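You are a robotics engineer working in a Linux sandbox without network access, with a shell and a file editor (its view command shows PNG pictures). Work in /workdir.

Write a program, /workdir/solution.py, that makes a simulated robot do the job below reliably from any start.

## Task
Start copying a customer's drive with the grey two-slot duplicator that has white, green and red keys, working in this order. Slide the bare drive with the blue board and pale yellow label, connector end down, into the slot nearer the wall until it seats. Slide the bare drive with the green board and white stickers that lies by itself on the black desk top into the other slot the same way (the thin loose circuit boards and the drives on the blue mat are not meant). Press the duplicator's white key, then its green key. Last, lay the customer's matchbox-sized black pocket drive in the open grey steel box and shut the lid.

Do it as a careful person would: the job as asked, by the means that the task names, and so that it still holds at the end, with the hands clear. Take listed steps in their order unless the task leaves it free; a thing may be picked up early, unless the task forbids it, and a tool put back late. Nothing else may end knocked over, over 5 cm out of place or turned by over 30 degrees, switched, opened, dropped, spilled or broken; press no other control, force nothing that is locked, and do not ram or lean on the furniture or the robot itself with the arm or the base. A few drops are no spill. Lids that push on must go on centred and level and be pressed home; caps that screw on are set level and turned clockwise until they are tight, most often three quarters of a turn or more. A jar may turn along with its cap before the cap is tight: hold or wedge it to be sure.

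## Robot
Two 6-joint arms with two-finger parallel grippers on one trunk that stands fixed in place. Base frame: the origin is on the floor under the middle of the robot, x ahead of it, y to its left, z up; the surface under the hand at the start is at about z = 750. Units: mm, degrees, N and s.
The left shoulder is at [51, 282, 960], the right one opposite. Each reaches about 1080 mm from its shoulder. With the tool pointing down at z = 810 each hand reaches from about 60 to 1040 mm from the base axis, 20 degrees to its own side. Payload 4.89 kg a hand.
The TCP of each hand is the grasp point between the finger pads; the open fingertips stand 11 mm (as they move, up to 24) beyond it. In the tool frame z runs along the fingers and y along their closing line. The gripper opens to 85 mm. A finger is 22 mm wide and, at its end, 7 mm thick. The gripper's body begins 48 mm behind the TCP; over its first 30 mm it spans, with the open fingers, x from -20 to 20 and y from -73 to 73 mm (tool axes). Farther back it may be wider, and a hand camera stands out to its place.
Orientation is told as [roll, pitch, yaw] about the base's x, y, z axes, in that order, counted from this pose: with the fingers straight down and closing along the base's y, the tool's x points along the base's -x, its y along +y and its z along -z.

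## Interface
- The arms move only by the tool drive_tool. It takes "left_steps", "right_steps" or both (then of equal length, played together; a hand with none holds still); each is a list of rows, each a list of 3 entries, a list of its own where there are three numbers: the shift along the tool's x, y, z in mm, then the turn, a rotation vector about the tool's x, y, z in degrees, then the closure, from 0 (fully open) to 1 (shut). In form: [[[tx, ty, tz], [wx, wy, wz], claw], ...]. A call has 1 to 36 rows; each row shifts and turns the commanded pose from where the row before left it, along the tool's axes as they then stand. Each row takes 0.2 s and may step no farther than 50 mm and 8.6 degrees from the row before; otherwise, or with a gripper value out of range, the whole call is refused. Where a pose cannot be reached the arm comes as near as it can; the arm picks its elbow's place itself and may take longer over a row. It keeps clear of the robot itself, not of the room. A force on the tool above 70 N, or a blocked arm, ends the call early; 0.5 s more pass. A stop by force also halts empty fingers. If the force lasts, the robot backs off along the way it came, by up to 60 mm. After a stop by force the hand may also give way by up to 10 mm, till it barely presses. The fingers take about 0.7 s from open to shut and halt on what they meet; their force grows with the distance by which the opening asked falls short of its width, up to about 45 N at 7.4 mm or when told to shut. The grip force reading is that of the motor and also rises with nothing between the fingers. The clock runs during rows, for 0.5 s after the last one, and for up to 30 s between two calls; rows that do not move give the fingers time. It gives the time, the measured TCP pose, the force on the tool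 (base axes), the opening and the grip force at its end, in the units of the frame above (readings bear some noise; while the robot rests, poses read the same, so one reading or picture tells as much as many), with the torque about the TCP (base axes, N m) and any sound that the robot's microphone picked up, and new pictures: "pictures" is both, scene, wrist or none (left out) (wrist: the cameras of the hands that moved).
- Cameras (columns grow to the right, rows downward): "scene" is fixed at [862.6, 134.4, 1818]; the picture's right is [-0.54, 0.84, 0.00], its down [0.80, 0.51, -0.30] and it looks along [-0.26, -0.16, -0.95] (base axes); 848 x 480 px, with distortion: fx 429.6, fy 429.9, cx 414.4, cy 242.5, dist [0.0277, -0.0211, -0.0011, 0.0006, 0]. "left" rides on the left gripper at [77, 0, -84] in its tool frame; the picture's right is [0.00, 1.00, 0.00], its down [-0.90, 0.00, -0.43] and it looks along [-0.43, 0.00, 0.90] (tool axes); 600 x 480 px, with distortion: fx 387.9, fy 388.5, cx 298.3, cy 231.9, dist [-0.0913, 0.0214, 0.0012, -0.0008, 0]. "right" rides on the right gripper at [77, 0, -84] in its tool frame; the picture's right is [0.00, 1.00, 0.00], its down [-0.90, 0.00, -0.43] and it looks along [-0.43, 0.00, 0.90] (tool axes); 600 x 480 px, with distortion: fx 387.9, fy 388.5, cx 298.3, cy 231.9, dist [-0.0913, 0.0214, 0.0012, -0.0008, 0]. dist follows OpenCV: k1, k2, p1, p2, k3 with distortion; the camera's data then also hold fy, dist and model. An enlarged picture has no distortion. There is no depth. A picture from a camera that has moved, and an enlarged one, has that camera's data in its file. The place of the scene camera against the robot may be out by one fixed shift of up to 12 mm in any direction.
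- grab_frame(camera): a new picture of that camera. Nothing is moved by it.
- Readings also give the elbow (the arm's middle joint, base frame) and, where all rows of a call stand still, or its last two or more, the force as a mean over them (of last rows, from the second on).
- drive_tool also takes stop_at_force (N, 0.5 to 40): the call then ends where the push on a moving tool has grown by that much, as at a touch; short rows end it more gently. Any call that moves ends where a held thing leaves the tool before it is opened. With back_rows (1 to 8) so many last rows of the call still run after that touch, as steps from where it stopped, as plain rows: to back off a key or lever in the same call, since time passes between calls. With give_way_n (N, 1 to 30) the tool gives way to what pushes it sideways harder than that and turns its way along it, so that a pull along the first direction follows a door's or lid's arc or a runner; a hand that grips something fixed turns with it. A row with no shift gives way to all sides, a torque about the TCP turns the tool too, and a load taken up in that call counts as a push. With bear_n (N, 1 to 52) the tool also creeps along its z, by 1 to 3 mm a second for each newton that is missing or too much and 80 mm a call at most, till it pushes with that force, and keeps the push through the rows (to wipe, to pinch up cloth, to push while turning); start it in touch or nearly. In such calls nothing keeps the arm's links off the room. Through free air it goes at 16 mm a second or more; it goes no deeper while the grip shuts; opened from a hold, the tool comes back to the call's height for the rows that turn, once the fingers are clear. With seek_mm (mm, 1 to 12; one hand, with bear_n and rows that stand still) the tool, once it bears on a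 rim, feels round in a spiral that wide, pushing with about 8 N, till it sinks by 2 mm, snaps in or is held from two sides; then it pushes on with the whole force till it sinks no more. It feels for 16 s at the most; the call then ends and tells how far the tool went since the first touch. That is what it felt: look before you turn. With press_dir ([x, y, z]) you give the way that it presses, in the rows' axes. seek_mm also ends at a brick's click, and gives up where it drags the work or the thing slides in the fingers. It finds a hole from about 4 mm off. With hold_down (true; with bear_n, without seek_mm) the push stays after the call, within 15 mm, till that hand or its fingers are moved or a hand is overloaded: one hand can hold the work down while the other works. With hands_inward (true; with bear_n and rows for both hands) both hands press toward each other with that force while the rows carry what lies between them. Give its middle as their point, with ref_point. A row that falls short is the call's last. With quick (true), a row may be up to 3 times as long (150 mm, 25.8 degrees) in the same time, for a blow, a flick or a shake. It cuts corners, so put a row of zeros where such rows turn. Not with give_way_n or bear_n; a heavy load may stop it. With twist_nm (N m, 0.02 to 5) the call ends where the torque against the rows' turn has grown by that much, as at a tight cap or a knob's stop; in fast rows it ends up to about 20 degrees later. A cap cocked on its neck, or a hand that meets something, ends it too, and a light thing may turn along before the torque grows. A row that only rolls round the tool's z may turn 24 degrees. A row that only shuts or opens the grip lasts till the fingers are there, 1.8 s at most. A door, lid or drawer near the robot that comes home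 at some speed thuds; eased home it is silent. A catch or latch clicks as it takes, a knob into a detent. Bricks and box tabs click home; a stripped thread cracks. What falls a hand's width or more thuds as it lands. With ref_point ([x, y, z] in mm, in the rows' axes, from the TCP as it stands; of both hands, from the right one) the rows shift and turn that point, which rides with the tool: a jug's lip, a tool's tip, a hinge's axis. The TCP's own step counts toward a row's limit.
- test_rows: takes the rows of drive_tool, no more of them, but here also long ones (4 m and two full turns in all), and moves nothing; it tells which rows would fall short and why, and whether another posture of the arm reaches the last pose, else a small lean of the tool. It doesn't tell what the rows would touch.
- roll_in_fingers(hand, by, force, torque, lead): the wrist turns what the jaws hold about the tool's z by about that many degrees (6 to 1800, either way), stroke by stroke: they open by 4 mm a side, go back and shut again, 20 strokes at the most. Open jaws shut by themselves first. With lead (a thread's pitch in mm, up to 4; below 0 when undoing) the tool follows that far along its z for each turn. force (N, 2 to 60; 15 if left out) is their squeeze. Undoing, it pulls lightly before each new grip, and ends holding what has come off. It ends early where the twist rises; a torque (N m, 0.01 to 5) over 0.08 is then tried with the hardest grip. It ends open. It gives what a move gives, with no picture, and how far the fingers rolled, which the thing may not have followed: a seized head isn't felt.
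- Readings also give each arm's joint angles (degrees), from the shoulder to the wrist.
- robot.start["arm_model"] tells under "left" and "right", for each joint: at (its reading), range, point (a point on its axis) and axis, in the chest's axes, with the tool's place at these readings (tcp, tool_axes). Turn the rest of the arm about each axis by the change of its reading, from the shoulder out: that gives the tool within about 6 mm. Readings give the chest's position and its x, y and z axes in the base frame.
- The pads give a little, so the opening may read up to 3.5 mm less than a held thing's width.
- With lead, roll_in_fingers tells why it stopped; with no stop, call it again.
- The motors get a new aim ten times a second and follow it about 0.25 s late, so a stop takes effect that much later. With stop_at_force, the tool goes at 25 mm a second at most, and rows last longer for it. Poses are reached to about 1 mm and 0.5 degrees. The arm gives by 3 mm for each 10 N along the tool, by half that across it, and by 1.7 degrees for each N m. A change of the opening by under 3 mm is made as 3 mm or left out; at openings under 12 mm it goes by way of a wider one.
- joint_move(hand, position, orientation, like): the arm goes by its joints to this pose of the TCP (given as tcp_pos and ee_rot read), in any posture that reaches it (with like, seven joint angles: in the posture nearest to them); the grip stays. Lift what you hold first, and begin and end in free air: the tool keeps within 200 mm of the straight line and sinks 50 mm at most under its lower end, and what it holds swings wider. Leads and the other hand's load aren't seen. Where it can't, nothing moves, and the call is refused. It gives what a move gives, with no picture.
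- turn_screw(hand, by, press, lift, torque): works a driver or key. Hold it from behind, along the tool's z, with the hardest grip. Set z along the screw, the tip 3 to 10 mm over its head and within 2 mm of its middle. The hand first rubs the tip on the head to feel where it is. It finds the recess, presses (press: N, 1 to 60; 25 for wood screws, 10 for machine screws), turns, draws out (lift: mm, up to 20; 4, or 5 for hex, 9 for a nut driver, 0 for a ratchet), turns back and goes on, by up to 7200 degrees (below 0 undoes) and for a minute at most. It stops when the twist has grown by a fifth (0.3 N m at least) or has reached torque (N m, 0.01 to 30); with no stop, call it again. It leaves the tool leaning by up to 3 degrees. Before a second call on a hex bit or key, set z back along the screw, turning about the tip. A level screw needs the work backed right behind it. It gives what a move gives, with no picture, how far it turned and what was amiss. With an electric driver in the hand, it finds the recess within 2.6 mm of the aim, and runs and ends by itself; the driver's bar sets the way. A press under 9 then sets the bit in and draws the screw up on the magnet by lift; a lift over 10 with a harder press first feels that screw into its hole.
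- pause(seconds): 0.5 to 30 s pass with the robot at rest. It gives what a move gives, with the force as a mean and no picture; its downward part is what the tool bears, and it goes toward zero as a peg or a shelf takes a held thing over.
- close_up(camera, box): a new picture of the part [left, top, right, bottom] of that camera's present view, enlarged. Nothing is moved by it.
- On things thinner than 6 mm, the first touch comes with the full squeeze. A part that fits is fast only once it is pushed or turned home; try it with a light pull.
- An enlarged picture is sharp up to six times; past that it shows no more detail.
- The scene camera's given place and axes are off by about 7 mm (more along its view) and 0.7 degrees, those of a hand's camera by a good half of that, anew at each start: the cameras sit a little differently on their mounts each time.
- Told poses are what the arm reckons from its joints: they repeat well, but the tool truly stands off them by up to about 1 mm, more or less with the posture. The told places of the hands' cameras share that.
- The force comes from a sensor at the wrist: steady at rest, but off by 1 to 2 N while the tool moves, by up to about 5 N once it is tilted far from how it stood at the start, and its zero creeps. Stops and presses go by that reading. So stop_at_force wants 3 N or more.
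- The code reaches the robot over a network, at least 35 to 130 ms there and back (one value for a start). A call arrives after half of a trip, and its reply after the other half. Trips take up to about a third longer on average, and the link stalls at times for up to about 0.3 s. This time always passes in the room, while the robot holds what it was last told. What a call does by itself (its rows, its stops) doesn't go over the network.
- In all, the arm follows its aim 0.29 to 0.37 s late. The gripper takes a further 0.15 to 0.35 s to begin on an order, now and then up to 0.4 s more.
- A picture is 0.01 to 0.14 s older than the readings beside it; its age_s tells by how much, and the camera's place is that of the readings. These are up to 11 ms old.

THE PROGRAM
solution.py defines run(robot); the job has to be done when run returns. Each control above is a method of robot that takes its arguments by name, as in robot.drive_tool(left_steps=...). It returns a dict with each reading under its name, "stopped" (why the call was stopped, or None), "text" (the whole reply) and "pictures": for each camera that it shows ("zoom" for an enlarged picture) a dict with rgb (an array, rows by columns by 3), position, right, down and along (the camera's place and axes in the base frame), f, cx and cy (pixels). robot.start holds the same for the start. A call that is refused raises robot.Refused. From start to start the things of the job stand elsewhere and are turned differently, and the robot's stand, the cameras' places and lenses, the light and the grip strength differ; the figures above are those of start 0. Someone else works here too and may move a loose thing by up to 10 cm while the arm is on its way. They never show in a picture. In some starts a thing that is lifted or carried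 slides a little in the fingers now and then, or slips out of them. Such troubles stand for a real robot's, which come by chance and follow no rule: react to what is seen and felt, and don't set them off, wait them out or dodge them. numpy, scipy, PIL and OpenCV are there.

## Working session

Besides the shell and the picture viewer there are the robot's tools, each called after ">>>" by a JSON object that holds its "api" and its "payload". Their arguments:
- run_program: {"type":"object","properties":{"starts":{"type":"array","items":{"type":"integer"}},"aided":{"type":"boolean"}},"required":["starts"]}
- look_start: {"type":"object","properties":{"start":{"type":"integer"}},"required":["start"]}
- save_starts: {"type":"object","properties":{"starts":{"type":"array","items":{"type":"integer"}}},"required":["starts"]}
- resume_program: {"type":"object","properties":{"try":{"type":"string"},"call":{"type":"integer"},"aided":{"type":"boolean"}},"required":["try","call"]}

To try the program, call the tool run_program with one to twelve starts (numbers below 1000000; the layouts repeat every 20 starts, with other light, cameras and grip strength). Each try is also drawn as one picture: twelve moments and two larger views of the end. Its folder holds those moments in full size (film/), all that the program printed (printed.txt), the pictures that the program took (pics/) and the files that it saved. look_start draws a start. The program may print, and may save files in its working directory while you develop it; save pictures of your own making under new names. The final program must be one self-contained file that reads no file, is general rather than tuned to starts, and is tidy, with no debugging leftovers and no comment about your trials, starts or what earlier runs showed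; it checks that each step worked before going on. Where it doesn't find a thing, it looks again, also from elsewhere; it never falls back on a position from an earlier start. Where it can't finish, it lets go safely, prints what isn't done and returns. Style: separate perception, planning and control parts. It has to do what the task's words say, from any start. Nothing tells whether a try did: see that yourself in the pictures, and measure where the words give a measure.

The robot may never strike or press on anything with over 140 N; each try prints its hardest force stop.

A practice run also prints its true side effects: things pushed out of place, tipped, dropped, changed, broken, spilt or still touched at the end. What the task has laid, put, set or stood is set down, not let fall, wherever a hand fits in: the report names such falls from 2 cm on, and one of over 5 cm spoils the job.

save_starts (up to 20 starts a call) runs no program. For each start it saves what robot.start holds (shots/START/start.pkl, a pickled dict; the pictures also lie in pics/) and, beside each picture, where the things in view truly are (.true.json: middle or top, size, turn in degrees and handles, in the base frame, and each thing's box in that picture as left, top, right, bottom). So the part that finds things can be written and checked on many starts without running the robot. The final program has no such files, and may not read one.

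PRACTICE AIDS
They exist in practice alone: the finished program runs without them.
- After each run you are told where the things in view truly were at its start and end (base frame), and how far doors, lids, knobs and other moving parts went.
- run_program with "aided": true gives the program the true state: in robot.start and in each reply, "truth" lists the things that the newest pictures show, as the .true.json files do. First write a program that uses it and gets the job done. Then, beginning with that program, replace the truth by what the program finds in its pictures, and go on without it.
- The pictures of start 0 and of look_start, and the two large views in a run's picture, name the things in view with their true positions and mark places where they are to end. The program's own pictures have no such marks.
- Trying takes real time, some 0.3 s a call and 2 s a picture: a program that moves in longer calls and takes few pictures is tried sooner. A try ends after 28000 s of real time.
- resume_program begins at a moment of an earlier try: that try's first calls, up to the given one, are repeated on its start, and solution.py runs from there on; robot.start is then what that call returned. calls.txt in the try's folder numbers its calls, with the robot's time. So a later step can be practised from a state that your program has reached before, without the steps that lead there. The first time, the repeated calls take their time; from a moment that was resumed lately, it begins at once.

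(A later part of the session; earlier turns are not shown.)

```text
truly, at the start (base frame, mm): old customer drive middle [850.0, 0.0, 755.0], turned 90.0 degrees; duplicator's source bay top [1029.0, -13.0, 772.0], turned -95.0 degrees; new blank drive middle [690.0, 40.0, 755.0], turned 90.0 degrees; duplicator's target bay top [995.0, -10.0, 772.0], turned -95.0 degrees; duplicator power key middle [970.0, 37.0, 809.0], slid to -0.0 (shut 0.0, open 2.0); duplicator clone key middle [966.0, -7.0, 809.0], slid to -0.0 (shut 0.0, open 2.0); small pocket drive middle [854.0, -190.0, 755.0], turned -90.0 degrees; steel drive box top [336.0, -131.0, 753.0], turned -122.0 degrees; steel box lid middle [411.0, -177.0, 854.0], turned to 110.0 degrees (shut 0.0, open 110.0); box lock screw middle [420.0, -188.0, 898.0], turned to -0.0 degrees (shut 0.0, open 90.0); monitor power button middle [807.0, 361.0, 971.0], slid to -0.0 (shut 0.0, open 1.0); kitchen scale tare button middle [533.0, -449.0, 769.0], slid to -0.0 (shut 0.0, open 2.0); black adapter plug middle [545.0, 194.0, 754.0], turned -160.0 degrees; folded blue wiping cloth middle [590.0, -185.0, 753.0], its own corners [[503.0, -121.0, 751.0], [503.0, -128.0, 753.0], [507.0, -126.0, 754.0], [511.0, -123.0, 756.0]], 27% lying open; kitchen scale middle [625.0, -405.0, 759.0], turned -97.0 degrees; black rubber bumper middle [620.0, 130.0, 753.0], turned -60.0 degrees
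truly, at the end (base frame, mm): old customer drive middle [1029.0, -12.0, 822.0], turned -95.0 degrees; duplicator's source bay top [1029.0, -13.0, 772.0], turned -95.0 degrees; new blank drive middle [995.0, -10.0, 822.0], turned -95.0 degrees; duplicator's target bay top [995.0, -10.0, 772.0], turned -95.0 degrees; duplicator power key middle [970.0, 37.0, 809.0], slid to -0.0 (shut 0.0, open 2.0); duplicator clone key middle [966.0, -7.0, 809.0], slid to -0.0 (shut 0.0, open 2.0); steel drive box top [336.0, -131.0, 753.0], turned -122.0 degrees; steel box lid middle [327.0, -125.0, 786.0], turned to -0.0 degrees (shut 0.0, open 110.0); kitchen scale tare button middle [533.0, -449.0, 769.0], slid to -0.0 (shut 0.0, open 2.0); keyboard right arrow key middle [564.0, 478.0, 771.0], slid to -0.0 (shut 0.0, open 3.0); keyboard down arrow key middle [564.0, 497.0, 771.0], slid to -0.0 (shut 0.0, open 3.0); keyboard page down key middle [583.0, 478.0, 772.0], slid to -0.0 (shut 0.0, open 3.0); keyboard left arrow key middle [564.0, 517.0, 771.0], slid to -0.0 (shut 0.0, open 3.0); mouse main button middle [624.0, 396.0, 787.0], slid to -0.0 (shut 0.0, open 1.0); keyboard up arrow key middle [583.0, 497.0, 772.0], slid to -0.0 (shut 0.0, open 3.0); mouse menu button middle [625.0, 372.0, 787.0], slid to -0.0 (shut 0.0, open 1.0)
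truly, parts that move: duplicator power key slides from 0 (shut) to 2 (open) mm: -0 at the start, -0 to 1.7 on the way, -0 at the end; duplicator clone key slides from 0 (shut) to 2 (open) mm: -0 at the start, -0 to 1.7 on the way, -0 at the end; steel box lid turns from 0 (shut) to 110 (open) degrees: 110 at the start, -0 to 110 on the way, -0 at the end; box lock screw turns from 0 (shut) to 90 (open) degrees: -0 at the start, -0 to -0 on the way, 0 at the end; monitor power button slides from 0 (shut) to 1 (open) mm: -0 at the start, -0 to -0 on the way, -0 at the end; kitchen scale tare button slides from 0 (shut) to 2 (open) mm: -0 at the start, -0 to -0 on the way, -0 at the end; keyboard right arrow key slides from 0 (shut) to 3 (open) mm: -0 at the start, -0 to -0 on the way, -0 at the end; keyboard down arrow key slides from 0 (shut) to 3 (open) mm: -0 at the start, -0 to -0 on the way, -0 at the end
All steps are done.

start 517: the program ran to its end; ended at 453 s after 230 calls; force stops 0; side effects: none; picture: runs/042_start517/film.png
truly, at the start (base frame, mm): old customer drive middle [850.0, 0.0, 755.0], turned 90.0 degrees; duplicator's source bay top [1034.0, -22.0, 772.0], turned -101.0 degrees; new blank drive middle [690.0, 40.0, 755.0], turned 90.0 degrees; duplicator's target bay top [1000.0, -15.0, 772.0], turned -101.0 degrees; duplicator power key middle [980.0, 34.0, 809.0], slid to -0.0 (shut 0.0, open 2.0); duplicator clone key middle [972.0, -9.0, 809.0], slid to -0.0 (shut 0.0, open 2.0); small pocket drive middle [854.0, -190.0, 755.0], turned -90.0 degrees; steel drive box top [393.0, -34.0, 753.0], turned -132.0 degrees; steel box lid middle [459.0, -93.0, 854.0], turned to 110.0 degrees (shut 0.0, open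 110.0); box lock screw middle [465.0, -105.0, 898.0], turned to -0.0 degrees (shut 0.0, open 90.0); monitor power button middle [807.0, 361.0, 971.0], slid to -0.0 (shut 0.0, open 1.0); kitchen scale middle [625.0, -405.0, 759.0], turned -97.0 degrees; folded blue wiping cloth middle [590.0, -185.0, 753.0], its own corners [[503.0, -121.0, 751.0], [503.0, -128.0, 753.0], [507.0, -126.0, 754.0], [511.0, -123.0, 756.0]], 27% lying open; kitchen scale tare button middle [533.0, -449.0, 769.0], slid to -0.0 (shut 0.0, open 2.0); black adapter plug middle [545.0, 194.0, 754.0], turned -160.0 degrees; black rubber bumper middle [620.0, 130.0, 753.0], turned -60.0 degrees
truly, at the end (base frame, mm): old customer drive middle [1033.0, -21.0, 822.0], turned -101.0 degrees; new blank drive middle [1000.0, -16.0, 822.0], turned -101.0 degrees; duplicator's target bay top [1000.0, -15.0, 772.0], turned -101.0 degrees; duplicator power key middle [980.0, 34.0, 809.0], slid to -0.0 (shut 0.0, open 2.0); duplicator clone key middle [972.0, -9.0, 809.0], slid to -0.0 (shut 0.0, open 2.0); steel drive box top [393.0, -34.0, 753.0], turned -132.0 degrees; steel box lid middle [386.0, -27.0, 786.0], turned to -0.0 degrees (shut 0.0, open 110.0); kitchen scale tare button middle [533.0, -449.0, 769.0], slid to -0.0 (shut 0.0, open 2.0); keyboard right arrow key middle [564.0, 478.0, 771.0], slid to -0.0 (shut 0.0, open 3.0); keyboard down arrow key middle [564.0, 497.0, 771.0], slid to -0.0 (shut 0.0, open 3.0); keyboard page down key middle [583.0, 478.0, 772.0], slid to -0.0 (shut 0.0, open 3.0); mouse main button middle [624.0, 396.0, 787.0], slid to -0.0 (shut 0.0, open 1.0); keyboard up arrow key middle [583.0, 497.0, 772.0], slid to -0.0 (shut 0.0, open 3.0); mouse menu button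 middle [625.0, 372.0, 787.0], slid to -0.0 (shut 0.0, open 1.0); black wireless mouse middle [599.0, 382.0, 772.0], turned -86.0 degrees; keyboard page up key middle [602.0, 478.0, 774.0], slid to -0.0 (shut 0.0, open 3.0)
truly, parts that move: duplicator power key slides from 0 (shut) to 2 (open) mm: -0 at the start, -0 to 1.6 on the way, -0 at the end; duplicator clone key slides from 0 (shut) to 2 (open) mm: -0 at the start, -0 to 1.8 on the way, -0 at the end; steel box lid turns from 0 (shut) to 110 (open) degrees: 110 at the start, -0 to 110 on the way, -0 at the end; box lock screw turns from 0 (shut) to 90 (open) degrees: -0 at the start, -0 to -0 on the way, 0 at the end; monitor power button slides from 0 (shut) to 1 (open) mm: -0 at the start, -0 to -0 on the way, -0 at the end; kitchen scale tare button slides from 0 (shut) to 2 (open) mm: -0 at the start, -0 to -0 on the way, -0 at the end; keyboard right arrow key slides from 0 (shut) to 3 (open) mm: -0 at the start, -0 to -0 on the way, -0 at the end; keyboard down arrow key slides from 0 (shut) to 3 (open) mm: -0 at the start, -0 to -0 on the way, -0 at the end
All steps are done.

start 500: the program ran to its end; ended at 440 s after 261 calls; force stops 0; side effects: none; picture: runs/042_start500/film.png
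truly, at the start (base frame, mm): old customer drive middle [850.0, 50.0, 755.0], turned 90.0 degrees; duplicator's source bay top [1048.0, 50.0, 772.0], turned -90.0 degrees; new blank drive middle [690.0, 90.0, 755.0], turned 90.0 degrees; duplicator's target bay top [1014.0, 50.0, 772.0], turned -90.0 degrees; duplicator power key middle [985.0, 94.0, 809.0], slid to -0.0 (shut 0.0, open 2.0); duplicator clone key middle [985.0, 50.0, 809.0], slid to -0.0 (shut 0.0, open 2.0); small pocket drive middle [854.0, -140.0, 755.0], turned -90.0 degrees; steel drive box top [420.0, -107.0, 753.0], turned 176.0 degrees; steel box lid middle [414.0, -195.0, 854.0], turned to 110.0 degrees (shut 0.0, open 110.0); box lock screw middle [408.0, -208.0, 898.0], turned to -0.0 degrees (shut 0.0, open 90.0); mouse menu button middle [625.0, 422.0, 787.0], slid to -0.0 (shut 0.0, open 1.0); black adapter plug middle [545.0, 244.0, 754.0], turned -160.0 degrees; free grey cable end middle [677.0, 245.0, 753.0], turned 172.0 degrees; black rubber bumper middle [620.0, 180.0, 753.0], turned -60.0 degrees; mouse wheel middle [627.0, 434.0, 783.0], turned to 0.0 degrees (shut 0.0, open 360.0); black rubber bumper middle [632.0, 158.0, 753.0], turned 10.0 degrees
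truly, at the end (base frame, mm): old customer drive middle [1048.0, 49.0, 822.0], turned -90.0 degrees; duplicator's source bay top [1048.0, 50.0, 772.0], turned -90.0 degrees; new blank drive middle [1013.0, 50.0, 822.0], turned -90.0 degrees; duplicator's target bay top [1014.0, 50.0, 772.0], turned -90.0 degrees; duplicator power key middle [985.0, 94.0, 809.0], slid to -0.0 (shut 0.0, open 2.0); duplicator clone key middle [985.0, 50.0, 809.0], slid to -0.0 (shut 0.0, open 2.0); steel drive box top [419.0, -107.0, 753.0], turned 176.0 degrees; steel box lid middle [420.0, -97.0, 786.0], turned to -0.0 degrees (shut 0.0, open 110.0); kitchen scale tare button middle [533.0, -399.0, 769.0], slid to -0.0 (shut 0.0, open 2.0); mouse main button middle [624.0, 446.0, 787.0], slid to -0.0 (shut 0.0, open 1.0); mouse menu button middle [625.0, 422.0, 787.0], slid to -0.0 (shut 0.0, open 1.0); keyboard right arrow key middle [564.0, 528.0, 771.0], slid to -0.0 (shut 0.0, open 3.0); black wireless mouse middle [599.0, 432.0, 772.0], turned -86.0 degrees; keyboard down arrow key middle [564.0, 547.0, 771.0], slid to -0.0 (shut 0.0, open 3.0); keyboard page down key middle [583.0, 528.0, 772.0], slid to -0.0 (shut 0.0, open 3.0); keyboard up arrow key middle [583.0, 547.0, 772.0], slid to -0.0 (shut 0.0, open 3.0)
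truly, parts that move: duplicator power key slides from 0 (shut) to 2 (open) mm: -0 at the start, -0 to 1.7 on the way, -0 at the end; duplicator clone key slides from 0 (shut) to 2 (open) mm: -0 at the start, -0 to 1.7 on the way, -0 at the end; steel box lid turns from 0 (shut) to 110 (open) degrees: 110 at the start, -0 to 110 on the way, -0 at the end; box lock screw turns from 0 (shut) to 90 (open) degrees: -0 at the start, -0 to -0 on the way, 0 at the end; mouse menu button slides from 0 (shut) to 1 (open) mm: -0 at the start, -0 to -0 on the way, -0 at the end; mouse wheel turns from 0 (shut) to 360 (open) degrees: 0 at the start, 0 to 0 on the way, 0 at the end; kitchen scale tare button slides from 0 (shut) to 2 (open) mm: -0 at the start, -0 to -0 on the way, -0 at the end; mouse main button slides from 0 (shut) to 1 (open) mm: -0 at the start, -0 to -0 on the way, -0 at the end
Setback while trying to seat the green drive in the near slot: the green drive is not to be seen where it was
Setback while trying to seat the green drive in the near slot: the green drive slipped out of the fingers
All steps are done.

start 501: the program ran to its end; ended at 489 s after 258 calls; force stops 0; side effects: none; picture: runs/042_start501/film.png
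truly, at the start (base frame, mm): old customer drive middle [850.0, 50.0, 755.0], turned 90.0 degrees; duplicator's source bay top [1048.0, 50.0, 772.0], turned -90.0 degrees; new blank drive middle [690.0, 90.0, 755.0], turned 90.0 degrees; duplicator's target bay top [1014.0, 50.0, 772.0], turned -90.0 degrees; duplicator power key middle [985.0, 94.0, 809.0], slid to -0.0 (shut 0.0, open 2.0); duplicator clone key middle [985.0, 50.0, 809.0], slid to -0.0 (shut 0.0, open 2.0); small pocket drive middle [854.0, -140.0, 755.0], turned -90.0 degrees; steel drive box top [386.0, -103.0, 753.0], turned -50.0 degrees; steel box lid middle [453.0, -45.0, 854.0], turned to 110.0 degrees (shut 0.0, open 110.0); box lock screw middle [466.0, -40.0, 898.0], turned to -0.0 degrees (shut 0.0, open 90.0); folded blue wiping cloth middle [590.0, -135.0, 753.0], its own corners [[503.0, -71.0, 751.0], [503.0, -78.0, 753.0], [507.0, -76.0, 754.0], [511.0, -73.0, 756.0]], 27% lying open; kitchen scale tare button middle [533.0, -399.0, 769.0], slid to -0.0 (shut 0.0, open 2.0); kitchen scale middle [625.0, -355.0, 759.0], turned -97.0 degrees; steel drive box middle [381.0, -107.0, 767.0], turned -50.0 degrees; marker pen middle [525.0, 90.0, 759.0], turned -84.0 degrees; black adapter plug middle [545.0, 244.0, 754.0], turned -160.0 degrees
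truly, at the end (base frame, mm): old customer drive middle [1047.0, 51.0, 822.0], turned -90.0 degrees; duplicator's source bay top [1048.0, 50.0, 772.0], turned -90.0 degrees; new blank drive middle [1013.0, 50.0, 822.0], turned -90.0 degrees; duplicator's target bay top [1014.0, 50.0, 772.0], turned -90.0 degrees; duplicator power key middle [985.0, 94.0, 809.0], slid to -0.0 (shut 0.0, open 2.0); duplicator clone key middle [985.0, 50.0, 809.0], slid to -0.0 (shut 0.0, open 2.0); steel drive box top [386.0, -103.0, 753.0], turned -49.0 degrees; steel box lid middle [378.0, -109.0, 786.0], turned to -0.0 degrees (shut 0.0, open 110.0); kitchen scale tare button middle [533.0, -399.0, 769.0], slid to -0.0 (shut 0.0, open 2.0); mouse main button middle [624.0, 446.0, 787.0], slid to -0.0 (shut 0.0, open 1.0); mouse menu button middle [625.0, 422.0, 787.0], slid to -0.0 (shut 0.0, open 1.0); keyboard right arrow key middle [564.0, 528.0, 771.0], slid to -0.0 (shut 0.0, open 3.0); black wireless mouse middle [599.0, 432.0, 772.0], turned -86.0 degrees; keyboard down arrow key middle [564.0, 547.0, 771.0], slid to -0.0 (shut 0.0, open 3.0); keyboard page down key middle [583.0, 528.0, 772.0], slid to -0.0 (shut 0.0, open 3.0); keyboard up arrow key middle [583.0, 547.0, 772.0], slid to -0.0 (shut 0.0, open 3.0)
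truly, parts that move: duplicator power key slides from 0 (shut) to 2 (open) mm: -0 at the start, -0 to 1.8 on the way, -0 at the end; duplicator clone key slides from 0 (shut) to 2 (open) mm: -0 at the start, -0 to 1.6 on the way, -0 at the end; steel box lid turns from 0 (shut) to 110 (open) degrees: 110 at the start, -0 to 110 on the way, -0 at the end; box lock screw turns from 0 (shut) to 90 (open) degrees: -0 at the start, -0 to -0 on the way, 0 at the end; kitchen scale tare button slides from 0 (shut) to 2 (open) mm: -0 at the start, -0 to -0 on the way, -0 at the end; mouse main button slides from 0 (shut) to 1 (open) mm: -0 at the start, -0 to -0 on the way, -0 at the end; mouse menu button slides from 0 (shut) to 1 (open) mm: -0 at the start, -0 to -0 on the way, -0 at the end; keyboard right arrow key slides from 0 (shut) to 3 (open) mm: -0 at the start, -0 to -0 on the way, -0 at the end
Setback while trying to seat the green drive in the near slot: the green drive slipped out of the fingers
All steps are done.

start 502: the program ran to its end; ended at 622 s after 408 calls; force stops 0; side effects: none; picture: runs/042_start502/film.png
truly, at the start (base frame, mm): old customer drive middle [850.0, 50.0, 755.0], turned 90.0 degrees; duplicator's source bay top [1048.0, 50.0, 772.0], turned -90.0 degrees; new blank drive middle [690.0, 90.0, 755.0], turned 90.0 degrees; duplicator's target bay top [1014.0, 50.0, 772.0], turned -90.0 degrees; duplicator power key middle [985.0, 94.0, 809.0], slid to -0.0 (shut 0.0, open 2.0); duplicator clone key middle [985.0, 50.0, 809.0], slid to -0.0 (shut 0.0, open 2.0); small pocket drive middle [854.0, -140.0, 755.0], turned -90.0 degrees; steel drive box top [387.0, -123.0, 753.0], turned -19.0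 degrees; steel box lid middle [416.0, -40.0, 854.0], turned to 110.0 degrees (shut 0.0, open 110.0); black rubber bumper middle [620.0, 180.0, 753.0], turned -60.0 degrees; black rubber bumper middle [632.0, 158.0, 753.0], turned 10.0 degrees; kitchen scale middle [625.0, -355.0, 759.0], turned -97.0 degrees; kitchen scale tare button middle [533.0, -399.0, 769.0], slid to -0.0 (shut 0.0, open 2.0); black adapter plug middle [545.0, 244.0, 754.0], turned -160.0 degrees; marker pen middle [525.0, 90.0, 759.0], turned -84.0 degrees; free grey cable end middle [677.0, 245.0, 753.0], turned 172.0 degrees
truly, at the end (base frame, mm): old customer drive middle [1047.0, 50.0, 822.0], turned -90.0 degrees; duplicator's source bay top [1048.0, 50.0, 772.0], turned -90.0 degrees; new blank drive middle [1015.0, 50.0, 822.0], turned -90.0 degrees; duplicator's target bay top [1014.0, 50.0, 772.0], turned -90.0 degrees; duplicator power key middle [985.0, 94.0, 809.0], slid to -0.0 (shut 0.0, open 2.0); duplicator clone key middle [985.0, 50.0, 809.0], slid to -0.0 (shut 0.0, open 2.0); steel drive box top [387.0, -123.0, 753.0], turned -19.0 degrees; steel box lid middle [384.0, -133.0, 786.0], turned to -0.0 degrees (shut 0.0, open 110.0); kitchen scale tare button middle [533.0, -399.0, 769.0], slid to -0.0 (shut 0.0, open 2.0); mouse main button middle [624.0, 446.0, 787.0], slid to -0.0 (shut 0.0, open 1.0); mouse menu button middle [625.0, 422.0, 787.0], slid to -0.0 (shut 0.0, open 1.0); keyboard right arrow key middle [564.0, 528.0, 771.0], slid to -0.0 (shut 0.0, open 3.0); black wireless mouse middle [599.0, 432.0, 772.0], turned -86.0 degrees; keyboard down arrow key middle [564.0, 547.0, 771.0], slid to -0.0 (shut 0.0, open 3.0); keyboard page down key middle [583.0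, 528.0, 772.0], slid to -0.0 (shut 0.0, open 3.0); keyboard up arrow key middle [583.0, 547.0, 772.0], slid to -0.0 (shut 0.0, open 3.0)
truly, parts that move: duplicator power key slides from 0 (shut) to 2 (open) mm: -0 at the start, -0 to 1.9 on the way, -0 at the end; duplicator clone key slides from 0 (shut) to 2 (open) mm: -0 at the start, -0 to 1.7 on the way, -0 at the end; steel box lid turns from 0 (shut) to 110 (open) degrees: 110 at the start, -0 to 110 on the way, -0 at the end; kitchen scale tare button slides from 0 (shut) to 2 (open) mm: -0 at the start, -0 to -0 on the way, -0 at the end; mouse main button slides from 0 (shut) to 1 (open) mm: -0 at the start, -0 to -0 on the way, -0 at the end; mouse menu button slides from 0 (shut) to 1 (open) mm: -0 at the start, -0 to -0 on the way, -0 at the end; keyboard right arrow key slides from 0 (shut) to 3 (open) mm: -0 at the start, -0 to -0 on the way, -0 at the end; mouse wheel turns from 0 (shut) to 360 (open) degrees: 0 at the start, 0 to 0 on the way, 0 at the end
Setback while trying to seat the blue drive in the far slot: the blue drive slipped out of the fingers
Setback while trying to seat the blue drive in the far slot: the left hand has no way to its goal
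Setback while trying to lay the pocket drive in the box: the pocket drive slipped out of the fingers
All steps are done.

start 503: the program ran to its end; ended at 384 s after 218 calls; force stops 0; side effects: none; picture: runs/042_start503/film.png
truly, at the start (base frame, mm): old customer drive middle [850.0, 50.0, 755.0], turned 90.0 degrees; duplicator's source bay top [1048.0, 50.0, 772.0], turned -90.0 degrees; new blank drive middle [690.0, 90.0, 755.0], turned 90.0 degrees; duplicator's target bay top [1014.0, 50.0, 772.0], turned -90.0 degrees; duplicator power key middle [985.0, 94.0, 809.0], slid to -0.0 (shut 0.0, open 2.0); duplicator clone key middle [985.0, 50.0, 809.0], slid to -0.0 (shut 0.0, open 2.0); small pocket drive middle [854.0, -140.0, 755.0], turned -90.0 degrees; steel drive box top [355.0, -33.0, 753.0], turned -78.0 degrees; steel box lid middle [441.0, -14.0, 854.0], turned to 110.0 degrees (shut 0.0, open 110.0); box lock screw middle [455.0, -16.0, 898.0], turned to -0.0 degrees (shut 0.0, open 90.0); black adapter plug middle [545.0, 244.0, 754.0], turned -160.0 degrees; marker pen middle [525.0, 90.0, 759.0], turned -84.0 degrees; black rubber bumper middle [620.0, 180.0, 753.0], turned -60.0 degrees; black rubber bumper middle [632.0, 158.0, 753.0], turned 10.0 degrees; free grey cable end middle [677.0, 245.0, 753.0], turned 172.0 degrees; folded blue wiping cloth middle [590.0, -135.0, 753.0], its own corners [[503.0, -71.0, 751.0], [503.0, -78.0, 753.0], [507.0, -76.0, 754.0], [511.0, -73.0, 756.0]], 27% lying open
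truly, at the end (base frame, mm): old customer drive middle [1048.0, 50.0, 822.0], turned -90.0 degrees; duplicator's source bay top [1048.0, 50.0, 772.0], turned -90.0 degrees; new blank drive middle [1013.0, 50.0, 822.0], turned -90.0 degrees; duplicator's target bay top [1014.0, 50.0, 772.0], turned -90.0 degrees; duplicator power key middle [985.0, 94.0, 809.0], slid to -0.0 (shut 0.0, open 2.0); duplicator clone key middle [985.0, 50.0, 809.0], slid to -0.0 (shut 0.0, open 2.0); steel drive box top [355.0, -32.0, 753.0], turned -78.0 degrees; steel box lid middle [345.0, -35.0, 786.0], turned to -0.0 degrees (shut 0.0, open 110.0); kitchen scale tare button middle [533.0, -399.0, 769.0], slid to -0.0 (shut 0.0, open 2.0); mouse main button middle [624.0, 446.0, 787.0], slid to -0.0 (shut 0.0, open 1.0); mouse menu button middle [625.0, 422.0, 787.0], slid to -0.0 (shut 0.0, open 1.0); keyboard right arrow key middle [564.0, 528.0, 771.0], slid to -0.0 (shut 0.0, open 3.0); black wireless mouse middle [599.0, 432.0, 772.0], turned -86.0 degrees; keyboard down arrow key middle [564.0, 547.0, 771.0], slid to -0.0 (shut 0.0, open 3.0); keyboard page down key middle [583.0, 528.0, 772.0], slid to -0.0 (shut 0.0, open 3.0); keyboard up arrow key middle [583.0, 547.0, 772.0], slid to -0.0 (shut 0.0, open 3.0)
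truly, parts that move: duplicator power key slides from 0 (shut) to 2 (open) mm: -0 at the start, -0 to 1.7 on the way, -0 at the end; duplicator clone key slides from 0 (shut) to 2 (open) mm: -0 at the start, -0 to 1.7 on the way, -0 at the end; steel box lid turns from 0 (shut) to 110 (open) degrees: 110 at the start, -0 to 110 on the way, -0 at the end; box lock screw turns from 0 (shut) to 90 (open) degrees: -0 at the start, -0 to -0 on the way, 0 at the end; kitchen scale tare button slides from 0 (shut) to 2 (open) mm: -0 at the start, -0 to -0 on the way, -0 at the end; mouse main button slides from 0 (shut) to 1 (open) mm: -0 at the start, -0 to -0 on the way, -0 at the end; mouse menu button slides from 0 (shut) to 1 (open) mm: -0 at the start, -0 to -0 on the way, -0 at the end; keyboard right arrow key slides from 0 (shut) to 3 (open) mm: -0 at the start, -0 to -0 on the way, -0 at the end
All steps are done.
```

View /workdir/runs/042_start502/film.png

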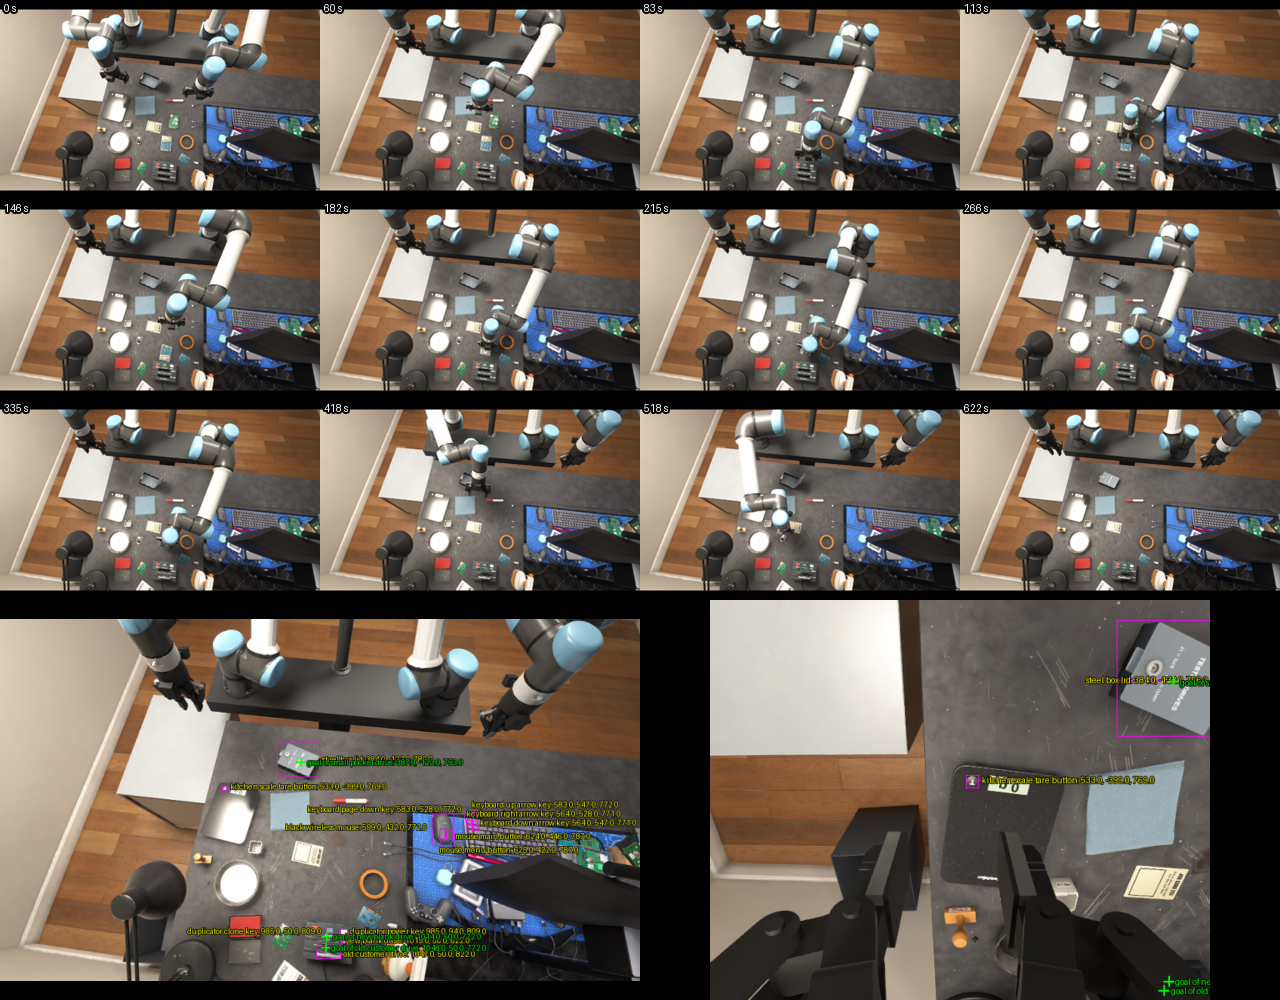

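```bash
cd /workdir; ls runs/042_start513 runs/042_start513/pics | head -90; tail -60 runs/042_start513/calls.txt | cut -c1-150
```

```text
runs/042_start513:
calls.txt
film
film.png
pics
printed.txt
solution.py

runs/042_start513/pics:
000_left.json
000_left.png
000_right.json
000_right.png
000_scene.json
000_scene.png
005_zoom.json
005_zoom.png
006_zoom.json
006_zoom.png
011_left.json
011_left.png
015_left.json
015_left.png
018_left.json
018_left.png
022_left.json
022_left.png
025_left.json
025_left.png
029_left.json
029_left.png
033_left.json
033_left.png
038_left.json
038_left.png
048_left.json
048_left.png
050_left.json
050_left.png
064_left.json
064_left.png
067_left.json
067_left.png
082_left.json
082_left.png
085_left.json
085_left.png
091_left.json
091_left.png
100_left.json
100_left.png
102_left.json
102_left.png
115_left.json
115_left.png
117_left.json
117_left.png
131_left.json
131_left.png
134_left.json
134_left.png
138_left.json
138_left.png
147_left.json
147_left.png
150_left.json
150_left.png
153_left.json
153_left.png
162_left.json
162_left.png
170_right.json
170_right.png
173_right.json
173_right.png
176_right.json
176_right.png
179_right.json
179_right.png
183_right.json
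183_right.png
186_right.json
186_right.png
189_right.json
189_right.png
193_right.json
193_right.png
196_right.json
196_right.png
201_right.json
161 256.5 s test_rows
162 259.8 s drive_tool
163 260.7 s drive_tool
164 264.5 s test_rows
165 265.4 s drive_tool
166 266.3 s drive_tool
167 269.6 s test_rows
168 272.5 s drive_tool
169 273.4 s drive_tool
170 277.7 s drive_tool
171 277.8 s test_rows
172 279.3 s drive_tool
173 280.2 s drive_tool
174 281.6 s drive_tool
175 282.5 s drive_tool
176 284.6 s drive_tool
177 287.9 s drive_tool
178 288.8 s drive_tool
179 289.7 s drive_tool
180 291.8 s drive_tool
181 292.9 s drive_tool
182 293.0 s test_rows
183 299.7 s drive_tool
184 300.6 s drive_tool
185 302.6 s drive_tool
186 306.7 s drive_tool
187 308.4 s drive_tool
188 310.1 s drive_tool
189 310.2 s test_rows
190 311.9 s drive_tool
191 312.0 s test_rows
192 314.7 s drive_tool
193 315.7 s drive_tool
194 319.2 s test_rows
195 320.1 s drive_tool
196 321.0 s drive_tool
197 323.2 s test_rows
198 324.1 s drive_tool
199 325.0 s drive_tool
200 330.3 s drive_tool
201 330.4 s test_rows
202 330.5 s test_rows
203 335.8 s drive_tool
204 336.7 s drive_tool
205 337.6 s drive_tool
206 341.8 s drive_tool
207 349.7 s drive_tool
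208 354.4 s drive_tool
209 357.5 s drive_tool
210 361.4 s drive_tool
211 363.1 s drive_tool
212 363.2 s test_rows
213 364.7 s drive_tool
214 364.8 s test_rows
215 370.1 s drive_tool
216 371.0 s drive_tool
217 373.2 s test_rows
218 374.1 s drive_tool
219 374.2 s test_rows
220 377.3 s drive_tool
```

```bash
cd /workdir; cat > /tmp/mont.py <<'EOF'
import glob, cv2, numpy as np, sys
runs = sorted(glob.glob('runs/%s_start*' % sys.argv[1]))
def tile(kind, idx, crop):
    out=[]
    for r in runs:
        f = sorted(glob.glob(r+'/pics/*_%s.png'%kind))[idx]
        im = cv2.imread(f)[crop]
        im = cv2.resize(im,(380,300),interpolation=cv2.INTER_AREA)
        cv2.putText(im, r.split('start')[1], (5,22), 0, 0.7, (0,255,255), 2)
        out.append(im)
    while len(out)%4: out.append(0*out[0])
    return np.vstack([np.hstack(out[i:i+4]) for i in range(0,len(out),4)])
cv2.imwrite('pics/fin_dup.png', tile('left', -1, np.s_[40:360, 100:500]))
cv2.imwrite('pics/fin_box.png', tile('right', -3, np.s_[0:400, 50:550]))
EOF
python /tmp/mont.py 042
```

```text
(no output)
```

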